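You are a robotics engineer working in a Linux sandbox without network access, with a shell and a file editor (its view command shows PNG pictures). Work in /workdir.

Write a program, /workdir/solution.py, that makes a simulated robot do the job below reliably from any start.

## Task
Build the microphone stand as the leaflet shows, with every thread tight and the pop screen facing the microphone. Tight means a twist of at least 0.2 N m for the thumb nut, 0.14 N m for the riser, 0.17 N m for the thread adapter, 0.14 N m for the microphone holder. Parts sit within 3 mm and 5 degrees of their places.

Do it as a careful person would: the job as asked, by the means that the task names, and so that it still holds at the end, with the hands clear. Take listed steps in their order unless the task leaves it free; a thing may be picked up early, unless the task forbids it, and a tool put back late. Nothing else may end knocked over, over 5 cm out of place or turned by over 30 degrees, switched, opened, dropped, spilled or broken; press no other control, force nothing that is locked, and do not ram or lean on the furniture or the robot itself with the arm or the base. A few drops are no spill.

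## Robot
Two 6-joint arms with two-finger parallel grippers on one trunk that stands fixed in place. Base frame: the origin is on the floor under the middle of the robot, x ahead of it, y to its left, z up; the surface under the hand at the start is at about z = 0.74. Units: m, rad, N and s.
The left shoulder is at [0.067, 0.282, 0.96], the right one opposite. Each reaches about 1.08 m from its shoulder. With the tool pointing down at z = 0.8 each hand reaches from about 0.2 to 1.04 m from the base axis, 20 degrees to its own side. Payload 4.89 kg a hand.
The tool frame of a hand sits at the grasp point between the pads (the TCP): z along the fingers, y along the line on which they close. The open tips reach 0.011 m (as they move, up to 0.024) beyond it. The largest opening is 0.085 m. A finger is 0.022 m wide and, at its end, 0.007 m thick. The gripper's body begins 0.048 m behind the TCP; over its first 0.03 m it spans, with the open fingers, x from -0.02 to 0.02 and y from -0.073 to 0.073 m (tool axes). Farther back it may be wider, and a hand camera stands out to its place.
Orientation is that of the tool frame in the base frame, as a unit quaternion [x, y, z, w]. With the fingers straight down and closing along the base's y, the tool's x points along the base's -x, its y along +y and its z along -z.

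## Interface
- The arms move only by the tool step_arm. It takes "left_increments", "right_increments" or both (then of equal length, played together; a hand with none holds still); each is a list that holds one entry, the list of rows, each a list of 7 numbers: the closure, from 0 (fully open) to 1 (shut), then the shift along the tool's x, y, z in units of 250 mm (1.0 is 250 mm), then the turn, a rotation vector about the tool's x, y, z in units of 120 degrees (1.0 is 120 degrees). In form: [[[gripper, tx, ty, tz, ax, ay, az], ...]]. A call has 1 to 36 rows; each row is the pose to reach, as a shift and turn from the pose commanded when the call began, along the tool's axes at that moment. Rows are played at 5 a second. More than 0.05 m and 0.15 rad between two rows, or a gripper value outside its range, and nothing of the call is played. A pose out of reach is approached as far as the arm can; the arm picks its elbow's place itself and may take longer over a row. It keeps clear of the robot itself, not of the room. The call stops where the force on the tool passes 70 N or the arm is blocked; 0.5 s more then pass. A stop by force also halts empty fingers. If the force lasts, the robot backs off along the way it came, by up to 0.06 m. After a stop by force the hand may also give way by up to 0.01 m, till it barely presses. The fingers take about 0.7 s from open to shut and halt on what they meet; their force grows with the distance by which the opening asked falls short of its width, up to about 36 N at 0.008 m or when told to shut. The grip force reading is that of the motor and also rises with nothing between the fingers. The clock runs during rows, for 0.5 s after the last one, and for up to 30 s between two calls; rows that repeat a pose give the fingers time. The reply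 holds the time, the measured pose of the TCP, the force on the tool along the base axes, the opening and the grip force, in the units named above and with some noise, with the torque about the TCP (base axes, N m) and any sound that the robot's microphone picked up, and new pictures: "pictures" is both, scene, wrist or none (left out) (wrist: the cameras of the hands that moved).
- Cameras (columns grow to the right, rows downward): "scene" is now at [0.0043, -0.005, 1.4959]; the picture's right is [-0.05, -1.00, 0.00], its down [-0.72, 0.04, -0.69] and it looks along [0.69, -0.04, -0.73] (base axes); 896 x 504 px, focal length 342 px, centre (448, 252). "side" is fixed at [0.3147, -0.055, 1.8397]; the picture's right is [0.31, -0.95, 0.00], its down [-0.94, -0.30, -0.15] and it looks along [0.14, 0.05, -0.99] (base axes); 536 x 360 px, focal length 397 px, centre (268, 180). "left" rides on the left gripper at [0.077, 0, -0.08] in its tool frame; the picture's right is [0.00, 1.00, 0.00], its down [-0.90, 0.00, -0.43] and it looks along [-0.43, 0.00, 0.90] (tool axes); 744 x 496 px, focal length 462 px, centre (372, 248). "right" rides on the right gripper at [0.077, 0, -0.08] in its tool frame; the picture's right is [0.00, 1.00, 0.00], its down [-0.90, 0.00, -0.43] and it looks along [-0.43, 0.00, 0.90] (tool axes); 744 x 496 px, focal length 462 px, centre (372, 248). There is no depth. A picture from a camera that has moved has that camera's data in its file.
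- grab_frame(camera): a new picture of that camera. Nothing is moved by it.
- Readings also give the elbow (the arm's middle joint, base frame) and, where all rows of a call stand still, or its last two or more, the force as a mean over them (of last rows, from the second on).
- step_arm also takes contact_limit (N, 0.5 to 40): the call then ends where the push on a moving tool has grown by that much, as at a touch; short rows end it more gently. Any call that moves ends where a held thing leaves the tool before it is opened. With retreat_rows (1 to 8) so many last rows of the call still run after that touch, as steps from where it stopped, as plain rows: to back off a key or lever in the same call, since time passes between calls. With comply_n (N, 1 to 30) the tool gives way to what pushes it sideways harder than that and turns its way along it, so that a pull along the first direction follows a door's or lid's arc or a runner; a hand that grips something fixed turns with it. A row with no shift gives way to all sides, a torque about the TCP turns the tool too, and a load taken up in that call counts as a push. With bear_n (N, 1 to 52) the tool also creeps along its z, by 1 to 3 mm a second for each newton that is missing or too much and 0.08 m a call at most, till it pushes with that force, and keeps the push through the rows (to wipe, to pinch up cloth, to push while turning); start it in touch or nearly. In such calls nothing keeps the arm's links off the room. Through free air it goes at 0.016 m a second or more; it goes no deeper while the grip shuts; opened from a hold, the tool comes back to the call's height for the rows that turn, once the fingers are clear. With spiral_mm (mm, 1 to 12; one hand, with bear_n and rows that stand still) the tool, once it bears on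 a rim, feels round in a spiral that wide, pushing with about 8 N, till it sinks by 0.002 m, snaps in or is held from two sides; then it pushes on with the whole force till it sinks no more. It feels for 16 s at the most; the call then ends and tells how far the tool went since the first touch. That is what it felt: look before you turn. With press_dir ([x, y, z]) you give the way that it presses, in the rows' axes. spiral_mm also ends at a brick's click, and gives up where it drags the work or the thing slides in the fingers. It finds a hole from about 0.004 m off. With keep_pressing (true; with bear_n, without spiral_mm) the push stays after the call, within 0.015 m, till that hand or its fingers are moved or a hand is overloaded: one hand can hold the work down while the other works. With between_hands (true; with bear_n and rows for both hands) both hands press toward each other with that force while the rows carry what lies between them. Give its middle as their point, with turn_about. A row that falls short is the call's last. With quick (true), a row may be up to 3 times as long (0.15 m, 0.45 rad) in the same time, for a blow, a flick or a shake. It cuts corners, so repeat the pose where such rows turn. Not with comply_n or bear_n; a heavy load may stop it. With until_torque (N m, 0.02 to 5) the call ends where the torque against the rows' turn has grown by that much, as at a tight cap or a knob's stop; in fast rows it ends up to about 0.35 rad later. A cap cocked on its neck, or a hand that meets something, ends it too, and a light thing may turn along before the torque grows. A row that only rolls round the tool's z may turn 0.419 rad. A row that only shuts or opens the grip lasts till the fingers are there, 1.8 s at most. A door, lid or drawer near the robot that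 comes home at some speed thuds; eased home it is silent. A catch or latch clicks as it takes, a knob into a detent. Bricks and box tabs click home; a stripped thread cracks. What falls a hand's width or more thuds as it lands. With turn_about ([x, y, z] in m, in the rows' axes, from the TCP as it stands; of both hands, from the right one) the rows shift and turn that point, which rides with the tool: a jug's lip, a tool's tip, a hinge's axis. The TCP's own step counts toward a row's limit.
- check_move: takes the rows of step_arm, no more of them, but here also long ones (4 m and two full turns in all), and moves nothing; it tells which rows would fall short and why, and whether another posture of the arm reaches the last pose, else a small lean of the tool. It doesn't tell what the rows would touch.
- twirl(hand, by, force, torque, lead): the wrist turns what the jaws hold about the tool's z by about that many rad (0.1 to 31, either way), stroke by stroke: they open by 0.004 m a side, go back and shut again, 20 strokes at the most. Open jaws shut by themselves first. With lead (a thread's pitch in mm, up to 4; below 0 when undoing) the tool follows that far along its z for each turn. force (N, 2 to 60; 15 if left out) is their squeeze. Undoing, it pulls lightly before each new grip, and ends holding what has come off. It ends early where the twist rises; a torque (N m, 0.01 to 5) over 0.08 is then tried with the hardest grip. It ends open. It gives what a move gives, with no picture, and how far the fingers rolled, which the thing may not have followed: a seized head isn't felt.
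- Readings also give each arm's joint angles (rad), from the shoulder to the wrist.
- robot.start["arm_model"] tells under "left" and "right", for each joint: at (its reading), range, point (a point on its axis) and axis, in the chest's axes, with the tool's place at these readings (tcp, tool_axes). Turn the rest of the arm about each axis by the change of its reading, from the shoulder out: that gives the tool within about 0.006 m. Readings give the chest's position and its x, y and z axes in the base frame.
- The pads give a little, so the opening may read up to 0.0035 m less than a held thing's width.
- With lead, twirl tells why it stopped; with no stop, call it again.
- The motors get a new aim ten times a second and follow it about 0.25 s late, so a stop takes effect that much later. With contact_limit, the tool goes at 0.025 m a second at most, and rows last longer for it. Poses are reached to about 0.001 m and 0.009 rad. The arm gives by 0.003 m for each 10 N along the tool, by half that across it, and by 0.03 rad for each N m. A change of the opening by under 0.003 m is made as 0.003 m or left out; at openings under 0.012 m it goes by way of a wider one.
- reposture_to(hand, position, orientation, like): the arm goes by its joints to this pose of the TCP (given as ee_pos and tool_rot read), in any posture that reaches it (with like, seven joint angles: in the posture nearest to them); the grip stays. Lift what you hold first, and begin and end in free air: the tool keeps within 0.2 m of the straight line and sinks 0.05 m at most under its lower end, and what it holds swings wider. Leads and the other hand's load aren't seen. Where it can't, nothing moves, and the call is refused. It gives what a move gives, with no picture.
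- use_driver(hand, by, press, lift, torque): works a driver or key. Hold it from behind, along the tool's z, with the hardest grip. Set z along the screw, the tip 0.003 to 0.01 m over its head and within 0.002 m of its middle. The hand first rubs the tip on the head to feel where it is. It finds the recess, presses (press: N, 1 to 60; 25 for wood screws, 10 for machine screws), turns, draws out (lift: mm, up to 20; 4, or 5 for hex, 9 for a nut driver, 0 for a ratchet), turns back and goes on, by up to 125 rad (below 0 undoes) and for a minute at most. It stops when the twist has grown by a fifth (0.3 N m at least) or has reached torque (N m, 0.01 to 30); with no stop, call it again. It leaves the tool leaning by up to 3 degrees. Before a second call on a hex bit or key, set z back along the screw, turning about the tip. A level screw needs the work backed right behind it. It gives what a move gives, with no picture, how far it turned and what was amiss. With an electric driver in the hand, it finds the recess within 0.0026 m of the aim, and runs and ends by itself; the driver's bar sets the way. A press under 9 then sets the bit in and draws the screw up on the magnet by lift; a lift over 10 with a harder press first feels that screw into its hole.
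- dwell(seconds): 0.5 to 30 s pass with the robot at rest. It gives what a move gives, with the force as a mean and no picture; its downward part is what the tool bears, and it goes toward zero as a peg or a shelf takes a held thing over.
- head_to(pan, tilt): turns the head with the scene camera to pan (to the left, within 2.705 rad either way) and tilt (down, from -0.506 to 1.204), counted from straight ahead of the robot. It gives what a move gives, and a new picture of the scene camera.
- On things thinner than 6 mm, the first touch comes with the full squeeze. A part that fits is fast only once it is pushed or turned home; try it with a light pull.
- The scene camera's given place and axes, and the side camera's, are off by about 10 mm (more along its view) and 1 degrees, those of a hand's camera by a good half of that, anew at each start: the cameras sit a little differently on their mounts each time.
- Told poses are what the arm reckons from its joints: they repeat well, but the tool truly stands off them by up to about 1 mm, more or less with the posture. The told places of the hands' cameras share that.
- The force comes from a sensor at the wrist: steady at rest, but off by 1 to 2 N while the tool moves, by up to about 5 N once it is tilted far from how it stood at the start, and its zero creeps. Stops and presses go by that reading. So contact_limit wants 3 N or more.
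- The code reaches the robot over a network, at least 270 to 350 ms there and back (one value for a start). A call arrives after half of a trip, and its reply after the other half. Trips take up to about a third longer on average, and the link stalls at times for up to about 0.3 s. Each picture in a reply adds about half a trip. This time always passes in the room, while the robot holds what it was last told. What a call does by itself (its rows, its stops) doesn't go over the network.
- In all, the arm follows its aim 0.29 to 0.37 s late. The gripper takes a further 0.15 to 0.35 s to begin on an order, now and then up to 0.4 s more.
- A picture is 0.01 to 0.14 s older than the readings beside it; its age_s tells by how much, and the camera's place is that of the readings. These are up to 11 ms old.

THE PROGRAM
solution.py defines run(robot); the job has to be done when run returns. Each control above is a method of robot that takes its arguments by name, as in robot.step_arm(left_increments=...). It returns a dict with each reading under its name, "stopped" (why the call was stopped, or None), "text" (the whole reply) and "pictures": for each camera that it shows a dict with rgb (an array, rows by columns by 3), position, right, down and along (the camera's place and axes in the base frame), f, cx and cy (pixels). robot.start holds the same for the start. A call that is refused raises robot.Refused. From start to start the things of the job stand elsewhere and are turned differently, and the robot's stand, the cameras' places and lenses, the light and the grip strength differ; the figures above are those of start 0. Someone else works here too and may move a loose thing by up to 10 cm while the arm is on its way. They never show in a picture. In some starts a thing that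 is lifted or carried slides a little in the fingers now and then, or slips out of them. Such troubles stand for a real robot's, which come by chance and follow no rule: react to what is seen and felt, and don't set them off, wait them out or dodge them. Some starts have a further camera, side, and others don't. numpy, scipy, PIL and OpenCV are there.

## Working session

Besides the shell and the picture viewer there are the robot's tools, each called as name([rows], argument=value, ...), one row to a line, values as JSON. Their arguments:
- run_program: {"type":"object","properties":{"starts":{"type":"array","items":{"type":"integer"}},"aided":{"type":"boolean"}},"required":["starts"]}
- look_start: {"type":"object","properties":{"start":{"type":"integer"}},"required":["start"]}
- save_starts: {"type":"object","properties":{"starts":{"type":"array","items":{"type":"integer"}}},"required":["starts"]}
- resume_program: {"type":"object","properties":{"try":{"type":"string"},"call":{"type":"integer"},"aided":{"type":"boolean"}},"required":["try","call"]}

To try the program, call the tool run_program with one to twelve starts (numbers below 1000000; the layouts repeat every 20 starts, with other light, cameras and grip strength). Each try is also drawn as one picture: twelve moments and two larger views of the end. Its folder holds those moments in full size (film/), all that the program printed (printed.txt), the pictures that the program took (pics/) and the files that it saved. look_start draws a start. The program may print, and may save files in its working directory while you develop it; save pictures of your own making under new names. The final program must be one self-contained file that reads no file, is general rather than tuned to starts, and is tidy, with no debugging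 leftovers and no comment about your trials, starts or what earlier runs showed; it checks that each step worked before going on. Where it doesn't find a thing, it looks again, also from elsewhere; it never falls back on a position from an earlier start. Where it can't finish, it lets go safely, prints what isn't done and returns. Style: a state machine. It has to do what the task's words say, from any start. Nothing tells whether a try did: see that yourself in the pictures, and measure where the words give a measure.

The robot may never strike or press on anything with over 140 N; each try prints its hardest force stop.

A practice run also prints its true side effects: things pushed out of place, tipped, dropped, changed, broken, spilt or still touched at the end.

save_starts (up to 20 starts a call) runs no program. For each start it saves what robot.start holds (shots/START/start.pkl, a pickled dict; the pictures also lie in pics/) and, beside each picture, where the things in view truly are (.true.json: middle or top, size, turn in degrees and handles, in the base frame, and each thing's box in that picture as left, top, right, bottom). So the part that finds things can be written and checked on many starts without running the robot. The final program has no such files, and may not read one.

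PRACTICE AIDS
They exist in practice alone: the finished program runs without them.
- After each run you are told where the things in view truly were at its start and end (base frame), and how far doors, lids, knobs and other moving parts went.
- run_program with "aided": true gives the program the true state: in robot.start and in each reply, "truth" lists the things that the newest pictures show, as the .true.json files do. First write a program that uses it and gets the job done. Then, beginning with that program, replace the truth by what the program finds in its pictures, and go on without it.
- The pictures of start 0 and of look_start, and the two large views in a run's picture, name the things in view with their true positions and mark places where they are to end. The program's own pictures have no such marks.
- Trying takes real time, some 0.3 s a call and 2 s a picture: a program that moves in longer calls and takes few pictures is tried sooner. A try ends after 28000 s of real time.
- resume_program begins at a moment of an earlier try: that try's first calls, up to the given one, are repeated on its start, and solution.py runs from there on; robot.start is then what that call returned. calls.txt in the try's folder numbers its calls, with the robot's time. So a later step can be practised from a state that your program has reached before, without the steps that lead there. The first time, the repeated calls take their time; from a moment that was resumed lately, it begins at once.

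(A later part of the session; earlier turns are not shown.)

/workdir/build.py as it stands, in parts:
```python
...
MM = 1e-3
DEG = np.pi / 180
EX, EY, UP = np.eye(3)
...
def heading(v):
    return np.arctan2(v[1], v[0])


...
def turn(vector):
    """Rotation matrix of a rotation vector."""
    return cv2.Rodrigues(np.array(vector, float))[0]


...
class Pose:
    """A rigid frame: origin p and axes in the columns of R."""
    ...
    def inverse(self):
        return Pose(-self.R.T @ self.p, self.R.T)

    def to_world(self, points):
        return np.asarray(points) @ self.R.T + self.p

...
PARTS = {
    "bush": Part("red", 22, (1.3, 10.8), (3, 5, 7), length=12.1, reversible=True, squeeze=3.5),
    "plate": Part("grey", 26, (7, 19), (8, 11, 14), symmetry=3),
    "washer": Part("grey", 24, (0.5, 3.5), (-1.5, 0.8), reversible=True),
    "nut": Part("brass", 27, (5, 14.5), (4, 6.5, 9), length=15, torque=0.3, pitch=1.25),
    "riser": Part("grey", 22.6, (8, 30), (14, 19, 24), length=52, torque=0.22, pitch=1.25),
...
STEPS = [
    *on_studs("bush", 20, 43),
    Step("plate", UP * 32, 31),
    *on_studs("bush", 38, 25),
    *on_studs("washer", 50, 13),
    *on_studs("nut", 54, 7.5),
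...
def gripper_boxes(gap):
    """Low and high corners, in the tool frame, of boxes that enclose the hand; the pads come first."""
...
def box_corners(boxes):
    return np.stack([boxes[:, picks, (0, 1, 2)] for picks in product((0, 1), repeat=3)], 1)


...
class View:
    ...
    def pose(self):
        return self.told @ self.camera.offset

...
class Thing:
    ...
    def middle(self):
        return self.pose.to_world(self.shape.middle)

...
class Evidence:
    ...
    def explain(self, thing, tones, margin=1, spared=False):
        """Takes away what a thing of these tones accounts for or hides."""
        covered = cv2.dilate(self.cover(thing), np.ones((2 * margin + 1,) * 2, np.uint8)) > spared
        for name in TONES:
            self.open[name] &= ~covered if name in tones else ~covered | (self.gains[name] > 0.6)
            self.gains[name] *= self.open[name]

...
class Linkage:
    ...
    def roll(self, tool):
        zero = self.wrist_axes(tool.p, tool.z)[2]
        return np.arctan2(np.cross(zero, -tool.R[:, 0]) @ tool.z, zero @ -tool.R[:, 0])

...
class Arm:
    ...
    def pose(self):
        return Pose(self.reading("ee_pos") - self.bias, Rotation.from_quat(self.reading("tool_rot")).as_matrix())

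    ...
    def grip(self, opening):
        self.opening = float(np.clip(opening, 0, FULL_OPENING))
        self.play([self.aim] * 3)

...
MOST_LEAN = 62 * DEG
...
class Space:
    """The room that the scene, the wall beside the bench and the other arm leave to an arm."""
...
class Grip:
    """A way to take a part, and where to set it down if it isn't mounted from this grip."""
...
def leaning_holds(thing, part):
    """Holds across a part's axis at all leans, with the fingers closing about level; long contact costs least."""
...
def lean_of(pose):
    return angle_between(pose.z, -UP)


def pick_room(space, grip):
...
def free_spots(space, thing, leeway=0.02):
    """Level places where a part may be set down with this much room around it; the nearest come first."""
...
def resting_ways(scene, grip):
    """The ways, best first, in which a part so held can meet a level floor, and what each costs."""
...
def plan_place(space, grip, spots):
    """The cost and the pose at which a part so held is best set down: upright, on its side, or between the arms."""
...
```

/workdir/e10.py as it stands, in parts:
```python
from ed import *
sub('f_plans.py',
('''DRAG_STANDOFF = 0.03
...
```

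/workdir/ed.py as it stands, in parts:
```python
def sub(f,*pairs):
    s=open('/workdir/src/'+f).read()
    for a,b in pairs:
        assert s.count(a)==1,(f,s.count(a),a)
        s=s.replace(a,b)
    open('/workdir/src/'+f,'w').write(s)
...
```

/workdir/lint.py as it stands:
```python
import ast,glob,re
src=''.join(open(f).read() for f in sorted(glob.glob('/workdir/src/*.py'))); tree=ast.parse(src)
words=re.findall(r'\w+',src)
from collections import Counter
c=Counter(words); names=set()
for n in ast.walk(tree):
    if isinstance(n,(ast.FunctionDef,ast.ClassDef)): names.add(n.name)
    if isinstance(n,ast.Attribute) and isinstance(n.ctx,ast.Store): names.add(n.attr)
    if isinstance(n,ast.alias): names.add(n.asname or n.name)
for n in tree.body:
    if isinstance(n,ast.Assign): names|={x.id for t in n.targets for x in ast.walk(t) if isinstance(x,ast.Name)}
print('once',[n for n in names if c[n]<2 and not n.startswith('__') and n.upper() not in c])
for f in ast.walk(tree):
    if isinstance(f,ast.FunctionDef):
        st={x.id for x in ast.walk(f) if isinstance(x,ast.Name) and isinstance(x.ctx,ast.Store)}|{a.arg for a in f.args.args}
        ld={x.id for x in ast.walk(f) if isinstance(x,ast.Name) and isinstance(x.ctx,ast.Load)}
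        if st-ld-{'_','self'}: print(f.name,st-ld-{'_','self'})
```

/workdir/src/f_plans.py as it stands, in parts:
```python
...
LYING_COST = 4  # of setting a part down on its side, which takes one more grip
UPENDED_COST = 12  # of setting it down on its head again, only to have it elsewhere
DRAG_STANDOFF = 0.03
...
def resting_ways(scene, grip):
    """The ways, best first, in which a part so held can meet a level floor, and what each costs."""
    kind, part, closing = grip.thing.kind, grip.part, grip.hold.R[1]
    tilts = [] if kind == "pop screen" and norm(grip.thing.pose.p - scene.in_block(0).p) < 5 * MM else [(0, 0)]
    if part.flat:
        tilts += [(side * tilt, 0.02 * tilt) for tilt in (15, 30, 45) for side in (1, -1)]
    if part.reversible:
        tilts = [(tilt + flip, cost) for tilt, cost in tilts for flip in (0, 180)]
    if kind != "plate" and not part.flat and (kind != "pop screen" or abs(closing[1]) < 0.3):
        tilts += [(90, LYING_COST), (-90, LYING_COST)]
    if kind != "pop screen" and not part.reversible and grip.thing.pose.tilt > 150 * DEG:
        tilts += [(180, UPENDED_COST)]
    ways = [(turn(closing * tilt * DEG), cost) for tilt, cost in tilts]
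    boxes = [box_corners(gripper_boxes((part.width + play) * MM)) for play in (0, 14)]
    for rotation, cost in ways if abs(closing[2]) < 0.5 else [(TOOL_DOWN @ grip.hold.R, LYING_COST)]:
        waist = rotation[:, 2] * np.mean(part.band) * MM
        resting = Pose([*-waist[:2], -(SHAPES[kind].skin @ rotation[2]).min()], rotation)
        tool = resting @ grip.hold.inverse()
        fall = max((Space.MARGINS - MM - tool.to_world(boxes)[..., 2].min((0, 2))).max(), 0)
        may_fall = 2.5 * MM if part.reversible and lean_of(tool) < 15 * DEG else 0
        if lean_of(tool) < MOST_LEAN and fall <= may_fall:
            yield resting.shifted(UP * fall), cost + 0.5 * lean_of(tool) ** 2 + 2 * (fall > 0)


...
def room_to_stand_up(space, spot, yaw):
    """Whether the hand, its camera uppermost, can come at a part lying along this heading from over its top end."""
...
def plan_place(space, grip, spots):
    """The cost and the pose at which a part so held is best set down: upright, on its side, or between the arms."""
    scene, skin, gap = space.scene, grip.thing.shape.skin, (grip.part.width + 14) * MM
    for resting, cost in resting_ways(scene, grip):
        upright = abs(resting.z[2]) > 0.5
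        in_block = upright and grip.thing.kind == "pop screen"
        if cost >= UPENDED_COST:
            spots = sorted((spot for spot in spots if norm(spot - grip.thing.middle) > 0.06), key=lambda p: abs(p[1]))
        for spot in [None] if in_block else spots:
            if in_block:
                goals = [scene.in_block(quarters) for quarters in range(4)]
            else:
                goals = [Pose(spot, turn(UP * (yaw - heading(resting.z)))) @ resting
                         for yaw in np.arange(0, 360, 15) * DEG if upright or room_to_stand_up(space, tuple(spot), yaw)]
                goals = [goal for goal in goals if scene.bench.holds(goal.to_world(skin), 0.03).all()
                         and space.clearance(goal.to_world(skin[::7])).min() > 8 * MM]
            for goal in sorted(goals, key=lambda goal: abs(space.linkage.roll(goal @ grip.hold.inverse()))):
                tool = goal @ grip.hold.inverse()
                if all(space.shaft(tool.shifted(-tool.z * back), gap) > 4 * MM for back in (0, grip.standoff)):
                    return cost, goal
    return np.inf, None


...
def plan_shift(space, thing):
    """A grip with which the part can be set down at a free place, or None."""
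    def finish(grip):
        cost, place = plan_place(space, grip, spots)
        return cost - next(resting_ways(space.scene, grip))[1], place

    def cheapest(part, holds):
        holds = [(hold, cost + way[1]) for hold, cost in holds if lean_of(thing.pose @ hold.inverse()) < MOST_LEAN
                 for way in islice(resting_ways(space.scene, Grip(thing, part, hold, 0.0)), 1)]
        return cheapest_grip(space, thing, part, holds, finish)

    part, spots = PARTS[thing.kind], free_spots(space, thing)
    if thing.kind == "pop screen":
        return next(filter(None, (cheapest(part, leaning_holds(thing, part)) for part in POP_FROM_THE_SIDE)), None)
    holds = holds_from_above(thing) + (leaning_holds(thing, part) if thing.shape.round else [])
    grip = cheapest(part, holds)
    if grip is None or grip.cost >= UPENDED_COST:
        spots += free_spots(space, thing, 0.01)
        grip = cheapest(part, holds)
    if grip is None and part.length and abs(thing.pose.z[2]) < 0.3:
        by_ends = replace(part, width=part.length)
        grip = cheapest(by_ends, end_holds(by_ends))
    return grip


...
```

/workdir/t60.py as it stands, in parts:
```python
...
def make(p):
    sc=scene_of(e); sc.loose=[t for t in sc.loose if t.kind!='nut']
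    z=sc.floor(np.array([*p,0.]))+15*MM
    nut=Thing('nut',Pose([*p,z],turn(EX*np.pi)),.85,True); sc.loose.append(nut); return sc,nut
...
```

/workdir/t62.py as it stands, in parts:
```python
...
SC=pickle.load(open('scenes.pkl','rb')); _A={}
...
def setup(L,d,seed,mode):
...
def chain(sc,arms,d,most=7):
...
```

```bash
cd /workdir && cat > e11.py <<'E'
from ed import *
sub('f_plans.py',
('''UPENDED_COST = 12''','''ASKEW_COST = 8  # of laying it where it must be moved again before it can be stood up
UPENDED_COST = 12'''),
('''        tilts += [(180, UPENDED_COST)]''','''        tilts += [(90, ASKEW_COST), (-90, ASKEW_COST), (180, UPENDED_COST)]'''),
('''                goals = [Pose(spot, turn(UP * (yaw - heading(resting.z)))) @ resting
                         for yaw in np.arange(0, 360, 15) * DEG if upright or room_to_stand_up(space, tuple(spot), yaw)]
''','''                yaws = [yaw for yaw in np.arange(0, 360, 15) * DEG
                        if upright or cost >= ASKEW_COST or room_to_stand_up(space, tuple(spot), yaw)]
                goals = [Pose(spot, turn(UP * (yaw - heading(resting.z)))) @ resting for yaw in yaws]
'''),
('''    if grip is None or grip.cost >= UPENDED_COST:''','''    if grip is None or grip.cost >= ASKEW_COST:'''))
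E
python3 e11.py && python3 lint.py; awk 'length>120' src/*.py; cat > t64.py <<'E'
from t62 import *
k=int(sys.argv[1]); jobs=[('fix',9,(.904,.313)),('fix',6,(.81,.27)),('fix',9,(.86,.03))]+[(m,9,s) for s in range(1,int(sys.argv[2])) for m in ('flip','side')]
for mode,L,s in jobs[k::2] if 0 else jobs[:3][k::2]+[j for j in jobs[3:] if j[2]%2==k]:
    if mode=='fix':
        if L==9: sc,t=make(s); A=arms
        else: sc,A,t=setup(L,12,0,'flip'); t.pose.p[:2]=s
    else: sc,A,t=setup(L,12,s,mode)
    t0=time.time(); print(L,mode,np.round(t.middle[:2],2),*chain(sc,A,12,6),f'{time.time()-t0:.0f}s',flush=True)
E
(OMP_NUM_THREADS=1 timeout 570 python3 t64.py 0 21 > o1.txt 2>&1 &  OMP_NUM_THREADS=1 timeout 570 python3 t64.py 1 21 > o2.txt 2>&1; wait); cat o1.txt o2.txt | sort -k1,2
```

```text
once []
sides {'spacing'}
6 fix [0.81 0.27] l90@0.80,0.22 l0@0.77,0.23 ok 23s
9 fix [0.86 0.03] l90@0.73,0.29 l0@0.90,0.15 ok 21s
9 fix [0.9  0.31] l90@0.90,0.30 l90@0.91,0.32 l0@0.90,0.31 ok 23s
9 flip [0.65 0.13] l90@0.88,0.24 l0@0.89,0.31 ok 19s
9 flip [0.72 0.23] l90@0.86,0.22 l90@0.89,0.23 l0@0.88,0.23 ok 33s
9 flip [0.73 0.34] l90@0.79,0.22 l0@0.89,0.32 ok 22s
9 flip [0.74 0.31] l90@0.80,0.22 l0@0.88,0.24 ok 26s
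9 flip [0.78 0.15] l90@0.87,0.22 l90@0.88,0.23 l0@0.90,0.31 ok 28s
9 flip [0.78 0.29] l90@0.74,0.22 l0@0.88,0.24 ok 24s
9 flip [0.79 0.15] l90@0.87,0.22 l90@0.89,0.23 l0@0.91,0.17 ok 30s
9 flip [0.79 0.32] l90@0.80,0.22 l0@0.87,0.32 ok 20s
9 flip [0.8  0.25] r90@0.73,0.15 l0@0.87,0.23 ok 25s
9 flip [0.84 0.15] l90@0.73,0.29 l0@0.90,0.15 ok 24s
9 flip [0.85 0.22] l90@0.79,0.22 l0@0.89,0.32 ok 21s
9 flip [0.88 0.16] l90@0.75,0.23 l0@0.88,0.24 ok 24s
9 flip [0.89 0.25] l90@0.88,0.24 l0@0.89,0.15 ok 12s
9 flip [0.9  0.31] l90@0.90,0.30 l90@0.90,0.31 l0@0.86,0.23 ok 23s
9 flip [0.91 0.33] l90@0.87,0.24 l0@0.89,0.31 ok 13s
9 flip [0.93 0.07] l90@0.89,0.14 l90@0.90,0.16 l0@0.89,0.15 ok 28s
9 flip [0.93 0.38] l90@0.80,0.23 l0@0.89,0.24 ok 14s
9 flip [0.97 0.15] l180@0.87,0.03 l90@0.88,0.15 l90@0.90,0.16 l0@0.89,0.15 ok 41s
9 flip [0.98 0.34] l90@0.75,0.23 l0@0.86,0.32 ok 17s
9 flip [0.98 0.34] l90@0.75,0.23 l0@0.88,0.22 ok 17s
9 side [0.66 0.09] l90@0.86,0.02 l0@0.88,0.15 ok 9s
9 side [0.66 0.3 ] l90@0.89,0.23 l0@0.88,0.23 ok 14s
9 side [0.7  0.07] l90@0.86,0.04 l0@0.88,0.22 ok 6s
9 side [0.72 0.22] l0@0.74,0.22 ok 1s
9 side [0.72 0.23] l90@0.89,0.24 l0@0.88,0.24 ok 7s
9 side [0.74 0.14] l90@0.88,0.23 l0@0.90,0.17 ok 18s
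9 side [0.74 0.32] l90@0.89,0.33 l0@0.86,0.32 ok 6s
9 side [0.79 0.38] l90@0.89,0.33 l0@0.87,0.32 ok 7s
9 side [0.8  0.21] l0@0.90,0.19 ok 2s
9 side [0.84 0.15] l90@0.89,0.24 l0@0.88,0.24 ok 15s
9 side [0.84 0.3 ] l90@0.91,0.31 l0@0.90,0.31 ok 14s
9 side [0.89 0.08] l90@0.89,0.15 l0@0.89,0.14 ok 8s
9 side [0.9  0.12] l0@0.88,0.32 ok 1s
9 side [0.9  0.31] l90@0.90,0.32 l0@0.88,0.32 ok 5s
9 side [0.92 0.16] l90@0.90,0.23 l0@0.90,0.22 ok 6s
9 side [0.92 0.33] l90@0.90,0.32 l0@0.90,0.31 ok 6s
9 side [0.93 0.19] l0@0.89,0.23 ok 1s
9 side [0.93 0.29] l90@0.90,0.32 l0@0.89,0.31 ok 6s
9 side [0.97 0.14] l90@0.92,0.17 l0@0.79,0.22 ok 9s
9 side [0.98 0.35] l90@0.91,0.32 l0@0.90,0.31 ok 7s
```

```bash
cd /workdir && cat > t65.py <<'E'
from t62 import *
k=int(sys.argv[1]); jobs=[(L,d,m) for L in (9,6,4,10,1,14,2) for d,m in ((12,'flip'),(16,'flip'),(18,'flip'),(17,'side'),(15,'side'),(13,'side'),(6,'side'),(16,'side'),(18,'side'),(15,'flip'))]
for L,d,m in jobs[k*35:k*35+35]:
    sc,A,t=setup(L,d,7,m); t0=time.time(); print(L,STEPS[d].kind,m,np.round(t.middle[:2],2),*chain(sc,A,d,6),f'{time.time()-t0:.0f}s',flush=True)
E
(OMP_NUM_THREADS=1 timeout 570 python3 t65.py 0 > o1.txt 2>&1 &  OMP_NUM_THREADS=1 timeout 570 python3 t65.py 1 > o2.txt 2>&1; wait); cat o1.txt o2.txt | wc -l; cat o1.txt o2.txt | grep -v " ok " ; cat o1.txt o2.txt | awk '{n=gsub(/@/,"@"); c[n]++} END{for(k in c) print k" regrips: "c[k]}'
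```

```text
70
9 bush side [0.8  0.18] l90@0.89,0.23 l90@0.89,0.23 l90@0.89,0.23 l90@0.89,0.23 l90@0.89,0.23 l90@0.89,0.23 LOOP 28s
1 regrips: 21
2 regrips: 47
3 regrips: 1
6 regrips: 1
```

```bash
cd /workdir && cat > t66.py <<'E'
from t62 import *
sc,A,t=setup(9,6,7,'side'); print(chain(sc,A,6,1)); t=[x for x in sc.loose if x.kind=='bush'][0]
print([(x.kind,np.round(x.middle[:2],2).tolist()) for x in sc.loose]); print('axis',heading(t.pose.z)/DEG)
arm=A[0]; sp=Space(sc,arm,[t]); part=PARTS['bush']; spots=free_spots(sp,t); print(len(spots),np.round(spots,2).tolist())
print('stand-up yaws',[round(y/DEG) for y in np.arange(0,360,15)*DEG if room_to_stand_up(sp,tuple(np.r_[t.middle[:2],.749]),y)])
hs=[(h,c) for h,c in leaning_holds(t,part) if lean_of(t.pose@h.inverse())<MOST_LEAN]
hs=[(h,c) for h,c in hs if any(w[1]<4 for w in resting_ways(sc,Grip(t,part,h,0.)))]
print(len(hs)); seen=set()
for h,c in hs:
    tool=t.pose@h.inverse(); r=pick_room(sp,Grip(t,part,h,31*MM)); key=(round(lean_of(tool)/DEG),round(heading(tool.z)/DEG),round(arm.linkage.roll(tool),1),r>-.7*MM)
    if key in seen: continue
    seen.add(key); g=Grip(t,part,h,31*MM)
    print(key,round(r*1e3,1),explain(sp,tool,.022)[:70], plan_place(sp,g,spots)[0] if r>-.7*MM else '')
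E
OMP_NUM_THREADS=1 timeout 570 python3 t66.py | head -70
```

```text
['l90@0.89,0.23', 'LOOP']
[('washer', [0.71, 0.25]), ('washer', [0.77, 0.25]), ('washer', [0.82, 0.25]), ('nut', [0.8, 0.38]), ('nut', [0.82, 0.32]), ('nut', [0.74, 0.37]), ('riser', [0.72, -0.21]), ('collar', [0.72, -0.28]), ('adapter', [0.7, -0.35]), ('holder', [0.7, -0.41]), ('microphone', [0.8, -0.28]), ('windscreen', [0.91, -0.35]), ('pop screen', [0.9, -0.25]), ('bush', [0.88, 0.22])]
axis -135.00000000000003
5 [[0.88, 0.22, 0.75], [0.9, 0.28, 0.75], [0.9, 0.16, 0.75], [0.86, 0.02, 0.74], [0.9, 0.06, 0.74]]
stand-up yaws [225, 240, 255]
75
(60, -135, np.float64(2.8), False) -inf unreachable 
(61, -142, np.float64(2.6), False) -inf unreachable 
(61, -128, np.float64(2.9), False) -inf unreachable 
(50, -135, np.float64(2.6), False) -inf unreachable 
(51, -145, np.float64(2.5), False) -inf unreachable 
(51, -125, np.float64(2.8), False) -inf unreachable 
(40, -135, np.float64(2.5), False) -inf unreachable 
(41, -149, np.float64(2.4), False) -inf unreachable 
(41, -121, np.float64(2.7), False) -inf unreachable 
(40, -135, np.float64(2.6), False) -inf unreachable 
(30, -135, np.float64(2.5), False) -inf unreachable 
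(32, -155, np.float64(2.4), False) -inf unreachable 
(32, -115, np.float64(2.6), False) -inf roll 2.56 hand -inf links [79, 99, 187, 251, 399, 417] low 0.873 wall  
(50, 45, np.float64(2.3), False) -inf roll 2.27 hand -inf links [87, 71, 69, 162, 337, 364] low 0.811 wall 0 
(51, 55, np.float64(2.3), False) -inf roll 2.30 hand -inf links [83, 61, 58, 148, 332, 359] low 0.826 wall 0 
(51, 35, np.float64(2.2), False) -inf roll 2.22 hand -inf links [93, 82, 81, 178, 344, 372] low 0.792 wall 0 
(60, 45, np.float64(2.4), False) -inf roll 2.36 hand -inf links [49, 32, 35, 129, 333, 360] low 0.761 wall 0 
(61, 52, np.float64(2.4), False) -inf roll 2.43 hand -inf links [44, 20, 23, 115, 330, 356] low 0.772 wall 0 
(61, 38, np.float64(2.3), False) -inf roll 2.29 hand -inf links [55, 44, 48, 144, 339, 366] low 0.746 wall 0 
(60, 45, np.float64(-0.8), False) -inf roll -0.78 hand -inf links [49, 32, 35, 129, 333, 360] low 0.761 wall  
(61, 52, np.float64(-0.7), False) -inf roll -0.71 hand -inf links [44, 20, 23, 115, 330, 356] low 0.772 wall  
(61, 38, np.float64(-0.9), False) -inf roll -0.86 hand -inf links [55, 44, 48, 144, 339, 366] low 0.746 wall  
(50, 45, np.float64(-0.9), False) -inf roll -0.87 hand -inf links [87, 71, 69, 162, 337, 364] low 0.811 wall  
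(51, 55, np.float64(-0.8), False) -inf roll -0.84 hand -inf links [83, 61, 58, 148, 332, 359] low 0.826 wall  
(51, 35, np.float64(-0.9), False) -inf roll -0.92 hand -inf links [93, 82, 81, 178, 344, 372] low 0.792 wall  
(40, 45, np.float64(-0.9), False) -inf roll -0.91 hand -inf links [123, 111, 107, 201, 347, 375] low 0.856 wa 
(41, 59, np.float64(-0.9), False) -inf roll -0.90 hand -inf links [120, 103, 99, 188, 340, 367] low 0.854 wal 
(41, 31, np.float64(-0.9), False) -inf roll -0.94 hand -inf links [128, 120, 117, 216, 356, 384] low 0.833 wa 
(30, 45, np.float64(-0.9), False) -inf roll -0.93 hand -inf links [157, 149, 145, 241, 360, 388] low 0.877 wa 
(32, 65, np.float64(-0.9), False) -inf roll -0.94 hand -inf links [154, 143, 140, 228, 352, 379] low 0.873 wa 
(32, 25, np.float64(-0.9), False) -inf roll -0.94 hand -inf links [161, 157, 153, 255, 371, 399] low 0.869 wa 
(30, 45, np.float64(-0.9), True) 12.0 roll -0.93 hand 12 links [157, 150, 147, 241, 360, 387] low 0.879 wall 4.137077838904019
(50, -135, np.float64(-0.5), False) -inf unreachable 
(51, -145, np.float64(-0.6), False) -inf unreachable 
(51, -125, np.float64(-0.3), False) -inf unreachable 
(60, -135, np.float64(-0.4), False) -inf unreachable 
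(61, -142, np.float64(-0.6), False) -inf unreachable 
(61, -128, np.float64(-0.2), False) -inf unreachable 
```

```bash
cd /workdir && grep bush o1.txt o2.txt; cat > t67.py <<'E'
from t62 import *
sc,A,t=setup(9,6,7,'side'); chain(sc,A,6,1); t=[x for x in sc.loose if x.kind=='bush'][0]
arm=A[0]; sp=Space(sc,arm,[t]); part=PARTS['bush']; spots=free_spots(sp,t); tight=free_spots(sp,t,.01); print(np.round(tight,2)[:,:2].tolist())
for h,c in leaning_holds(t,part):
    tool=t.pose@h.inverse()
    if lean_of(tool)<MOST_LEAN and abs(heading(tool.z)/DEG-45)<3 and abs(arm.linkage.roll(tool)+.9)<.2 and lean_of(tool)>25*DEG:
        g=Grip(t,part,h,31*MM); r=pick_room(sp,g); low=(tool.to_world(box_corners(gripper_boxes(.022)))[...,2].min(1)-.749)*1e3
        if low[:4].min()>-1.5: print(round(lean_of(tool)/DEG),'cost',round(c,1),'room',round(r*1e3,1),'low',np.round(low[::2],1),'ways',[round(w[1],1) for w in resting_ways(sc,g)],[round(plan_place(sp,g,s)[0],1) for s in (spots,tight)] if r>-.7*MM else '')
E
OMP_NUM_THREADS=1 timeout 570 python3 t67.py | head -50
```

```text
o1.txt:9 bush side [0.8  0.18] l90@0.89,0.23 l90@0.89,0.23 l90@0.89,0.23 l90@0.89,0.23 l90@0.89,0.23 l90@0.89,0.23 LOOP 28s
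o1.txt:6 bush side [0.78 0.3 ] r90@0.76,0.14 l0@0.80,0.18 ok 10s
o1.txt:4 bush side [0.77 0.15] l180@0.79,0.15 ok 3s
o2.txt:10 bush side [0.56 0.21] l180@0.66,0.13 ok 4s
o2.txt:1 bush side [0.51 0.34] l90@0.71,0.32 l0@0.75,0.28 ok 6s
o2.txt:14 bush side [0.61 0.15] l180@0.61,0.15 ok 2s
o2.txt:2 bush side [0.59 0.25] l90@0.65,0.23 l180@0.59,0.17 ok 12s
[[0.88, 0.22], [0.74, 0.3], [0.74, 0.2], [0.74, 0.16], [0.9, 0.2], [0.9, 0.24], [0.9, 0.28], [0.86, 0.32], [0.9, 0.16], [0.88, 0.14], [0.74, 0.12], [0.9, 0.32], [0.92, 0.18], [0.92, 0.3], [0.86, 0.12], [0.92, 0.14], [0.9, 0.12], [0.86, 0.02], [0.84, 0.06], [0.88, 0.04], [0.9, 0.06]]
60 cost 0.4 room -inf low [ 1.9 -1.2  5.3  7.4 28.3 19.7] ways [] 
60 cost 0.4 room -inf low [ 3.2  0.   6.5  8.6 29.6 21. ] ways [] 
60 cost 0.4 room -inf low [ 1.9 -1.2  5.3  7.4 28.3 19.7] ways [] 
60 cost 0.4 room -inf low [ 3.2  0.   6.5  8.6 29.6 21. ] ways [] 
60 cost 0.4 room -inf low [ 1.9 -1.2  5.3  7.4 28.3 19.7] ways [] 
60 cost 0.4 room -inf low [ 3.2  0.   6.5  8.6 29.6 21. ] ways [] 
60 cost 0.4 room -inf low [ 1.9 -1.2  5.3  7.4 28.3 19.7] ways [] 
60 cost 0.9 room -inf low [ 3.2  0.   6.5  8.6 29.6 21. ] ways [] 
60 cost 1.0 room -inf low [ 1.9 -1.2  5.3  7.4 28.3 19.7] ways [np.float64(0.1)] 
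50 cost 0.4 room -inf low [ 1.7 -0.8  6.8 13.7 37.5 37.9] ways [] 
50 cost 0.4 room -inf low [ 3.3  0.8  8.4 15.3 39.1 39.5] ways [] 
50 cost 0.4 room -inf low [ 1.7 -0.8  6.8 13.7 37.5 37.9] ways [] 
50 cost 0.4 room -inf low [ 3.3  0.8  8.4 15.3 39.1 39.5] ways [] 
50 cost 0.4 room -inf low [ 1.7 -0.8  6.8 13.7 37.5 37.9] ways [] 
50 cost 0.4 room -inf low [ 3.3  0.8  8.4 15.3 39.1 39.5] ways [] 
50 cost 0.4 room -inf low [ 1.7 -0.8  6.8 13.7 37.5 37.9] ways [] 
50 cost 1.0 room -inf low [ 3.3  0.8  8.4 15.3 39.1 39.5] ways [] 
50 cost 0.9 room -inf low [ 1.7 -0.8  6.8 13.7 37.5 37.9] ways [] 
40 cost 0.4 room -inf low [ 1.7 -0.1  8.5 19.9 45.8 55.3] ways [] 
40 cost 0.4 room 5.0 low [ 3.6  1.8 10.4 21.8 47.7 57.2] ways [np.float64(4.2)] [np.float64(4.2), np.float64(4.2)]
40 cost 0.4 room -inf low [ 1.7 -0.1  8.5 19.9 45.8 55.3] ways [] 
40 cost 0.4 room 2.6 low [ 3.6  1.8 10.4 21.8 47.7 57.2] ways [np.float64(4.2)] [inf, np.float64(4.2)]
40 cost 0.4 room -inf low [ 1.7 -0.1  8.5 19.9 45.8 55.3] ways [] 
40 cost 0.4 room 0.3 low [ 3.6  1.8 10.4 21.8 47.7 57.2] ways [np.float64(4.2)] [inf, np.float64(4.2)]
40 cost 0.4 room -inf low [ 1.7 -0.1  8.5 19.9 45.8 55.3] ways [] 
40 cost 1.1 room -2.1 low [ 3.6  1.8 10.4 21.8 47.7 57.2] ways [np.float64(4.2)] 
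40 cost 0.8 room -inf low [ 1.7 -0.1  8.5 19.9 45.8 55.3] ways [] 
40 cost 1.9 room -inf low [ 1.7 -0.1  8.5 19.9 45.8 55.3] ways [np.float64(0.4)] 
30 cost 0.5 room -inf low [-0.2 -1.2  8.1 23.7 50.9 69.1] ways [] 
30 cost 0.5 room 12.0 low [ 1.9  1.  10.2 25.9 53.1 71.3] ways [np.float64(4.1)] [np.float64(4.1), np.float64(4.1)]
30 cost 0.5 room 12.0 low [ 4.1  3.2 12.4 28.  55.3 73.4] ways [np.float64(4.1)] [np.float64(4.1), np.float64(4.1)]
30 cost 0.4 room -inf low [-0.2 -1.2  8.1 23.7 50.9 69.1] ways [] 
30 cost 0.4 room 12.0 low [ 1.9  1.  10.2 25.9 53.1 71.3] ways [np.float64(4.1)] [np.float64(4.1), np.float64(4.1)]
30 cost 0.4 room 12.0 low [ 4.1  3.2 12.4 28.  55.3 73.4] ways [np.float64(4.1)] [np.float64(4.1), np.float64(4.1)]
30 cost 0.4 room -inf low [-0.2 -1.2  8.1 23.7 50.9 69.1] ways [] 
30 cost 0.4 room 12.0 low [ 1.9  1.  10.2 25.9 53.1 71.3] ways [np.float64(4.1)] [np.float64(4.1), np.float64(4.1)]
30 cost 0.5 room 12.0 low [ 4.1  3.2 12.4 28.  55.3 73.4] ways [np.float64(4.1)] [np.float64(4.1), np.float64(4.1)]
30 cost 0.4 room -inf low [-0.2 -1.2  8.1 23.7 50.9 69.1] ways [] 
30 cost 0.4 room 12.0 low [ 1.9  1.  10.2 25.9 53.1 71.3] ways [np.float64(4.1)] [np.float64(4.1), np.float64(4.1)]
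30 cost 1.1 room 12.0 low [ 4.1  3.2 12.4 28.  55.3 73.4] ways [np.float64(4.1)] [np.float64(4.1), np.float64(4.1)]
30 cost 0.4 room -inf low [-0.2 -1.2  8.1 23.7 50.9 69.1] ways [] 
30 cost 0.7 room 12.0 low [ 1.9  1.  10.2 25.9 53.1 71.3] ways [np.float64(4.1)] [np.float64(4.1), np.float64(4.1)]
30 cost 0.5 room -inf low [-0.2 -1.2  8.1 23.7 50.9 69.1] ways [np.float64(0.5)] 
30 cost 1.5 room 12.0 low [ 1.9  1.  10.2 25.9 53.1 71.3] ways [np.float64(0.5), np.float64(4.1)] [np.float64(4.1), np.float64(0.5)]
```

```bash
cd /workdir && python3 - <<'E'
from ed import *
sub('f_plans.py',('''    if grip is None or grip.cost >= ASKEW_COST:''','''    if grip is None or grip.cost >= (ASKEW_COST if thing.pose.tilt > 150 * DEG else LYING_COST):'''))
E
python3 lint.py; cat > t65.py <<'E'
from t62 import *
k=int(sys.argv[1]); jobs=[(9,6,s) for s in range(7,19)]+[(L,d,s) for s,d in ((1,6),(2,2),(3,6)) for L in range(20) if (L,6) in SC]
for L,d,s in jobs[k::2]:
    sc,A,t=setup(L,d,s,'side'); t0=time.time(); print(L,d,s,np.round(t.middle[:2],2),*chain(sc,A,d,5),f'{time.time()-t0:.0f}s',flush=True)
E
(OMP_NUM_THREADS=1 timeout 570 python3 t65.py 0 > o1.txt 2>&1 &  OMP_NUM_THREADS=1 timeout 570 python3 t65.py 1 > o2.txt 2>&1; wait); cat o1.txt o2.txt | wc -l; cat o1.txt o2.txt | grep -v " ok " ; cat o1.txt o2.txt | awk '{n=gsub(/@/,"@"); c[n]++} END{for(k in c) print k" regrips: "c[k]}'; grep -h "^9 " o1.txt o2.txt
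```

```text
once []
sides {'spacing'}
63
1 regrips: 29
2 regrips: 34
9 6 7 [0.8  0.18] l0@0.90,0.12 ok 4s
9 6 9 [0.79 0.34] l90@0.89,0.23 l0@0.91,0.16 ok 7s
9 6 11 [0.66 0.24] r90@0.74,0.15 l180@0.74,0.16 ok 29s
9 6 13 [0.8  0.28] r90@0.75,0.16 l180@0.74,0.16 ok 9s
9 6 15 [0.8  0.09] l90@0.86,0.04 l0@0.90,0.15 ok 11s
9 6 17 [0.66 0.36] l90@0.88,0.25 l180@0.88,0.24 ok 13s
9 2 2 [0.9  0.32] l90@0.74,0.16 l180@0.90,0.16 ok 9s
9 6 8 [0.75 0.4 ] l90@0.80,0.22 l0@0.89,0.26 ok 10s
9 6 10 [0.76 0.08] r90@0.74,0.16 l180@0.74,0.16 ok 15s
9 6 12 [0.93 0.34] l90@0.89,0.33 l0@0.87,0.14 ok 8s
9 6 14 [0.99 0.36] l90@0.91,0.31 l0@0.91,0.14 ok 9s
9 6 16 [0.8  0.16] l0@0.90,0.24 ok 4s
9 6 18 [0.7  0.31] l180@0.86,0.23 ok 2s
9 6 1 [0.66 0.23] l90@0.87,0.24 l0@0.86,0.23 ok 10s
9 6 3 [0.64 0.18] l180@0.86,0.14 ok 2s
```

```bash
cd /workdir && cp -r src src_v9 && cat src/*.py > solution.py && cp solution.py final_v9.py && python3 -m py_compile solution.py && awk 'length>120' solution.py | wc -l && diff final_v8.py final_v9.py; ls runs | grep -E "start(149|154|13[5-9]|14[0-3])$"
```

```text
0
1450a1451,1452
> ASKEW_COST = 8  # of laying it where it must be moved again before it can be stood up
> UPENDED_COST = 12  # of setting it down on its head again, only to have it elsewhere
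1881,1882c1883,1884
< def free_spots(space, thing):
<     """Level places, well away from everything, where a part may be set down; the nearest come first."""
---
> def free_spots(space, thing, leeway=0.02):
>     """Level places where a part may be set down with this much room around it; the nearest come first."""
1890c1892
<     found, apart = [], max(0.05, 0.8 * thing.shape.reach)
---
>     found, apart = [], max(2.5 * leeway, 0.8 * thing.shape.reach)
1892c1894
<         if len(found) < 24 and clearance[k] > 0.02 and all(norm(spots[k] - spot) > apart for spot in found):
---
>         if len(found) < 24 and clearance[k] > leeway and all(norm(spots[k] - spot) > apart for spot in found):
1909c1911
<         tilts += [(180, 3 * LYING_COST)]
---
>         tilts += [(90, ASKEW_COST), (-90, ASKEW_COST), (180, UPENDED_COST)]
1935c1937
<     """The cost and the pose at which a part so held is best set down: upright, or else on its side."""
---
>     """The cost and the pose at which a part so held is best set down: upright, on its side, or between the arms."""
1939a1942,1943
>         if cost >= UPENDED_COST:
>             spots = sorted((spot for spot in spots if norm(spot - grip.thing.middle) > 0.06), key=lambda p: abs(p[1]))
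1944,1945c1948,1950
<                 goals = [Pose(spot, turn(UP * (yaw - heading(resting.z)))) @ resting
<                          for yaw in np.arange(0, 360, 15) * DEG if upright or room_to_stand_up(space, tuple(spot), yaw)]
---
>                 yaws = [yaw for yaw in np.arange(0, 360, 15) * DEG
>                         if upright or cost >= ASKEW_COST or room_to_stand_up(space, tuple(spot), yaw)]
>                 goals = [Pose(spot, turn(UP * (yaw - heading(resting.z)))) @ resting for yaw in yaws]
1982c1987,1991
<     grip = cheapest(part, holds_from_above(thing) + (leaning_holds(thing, part) if thing.shape.round else []))
---
>     holds = holds_from_above(thing) + (leaning_holds(thing, part) if thing.shape.round else [])
>     grip = cheapest(part, holds)
>     if grip is None or grip.cost >= (ASKEW_COST if thing.pose.tilt > 150 * DEG else LYING_COST):
>         spots += free_spots(space, thing, 0.01)
>         grip = cheapest(part, holds)
```

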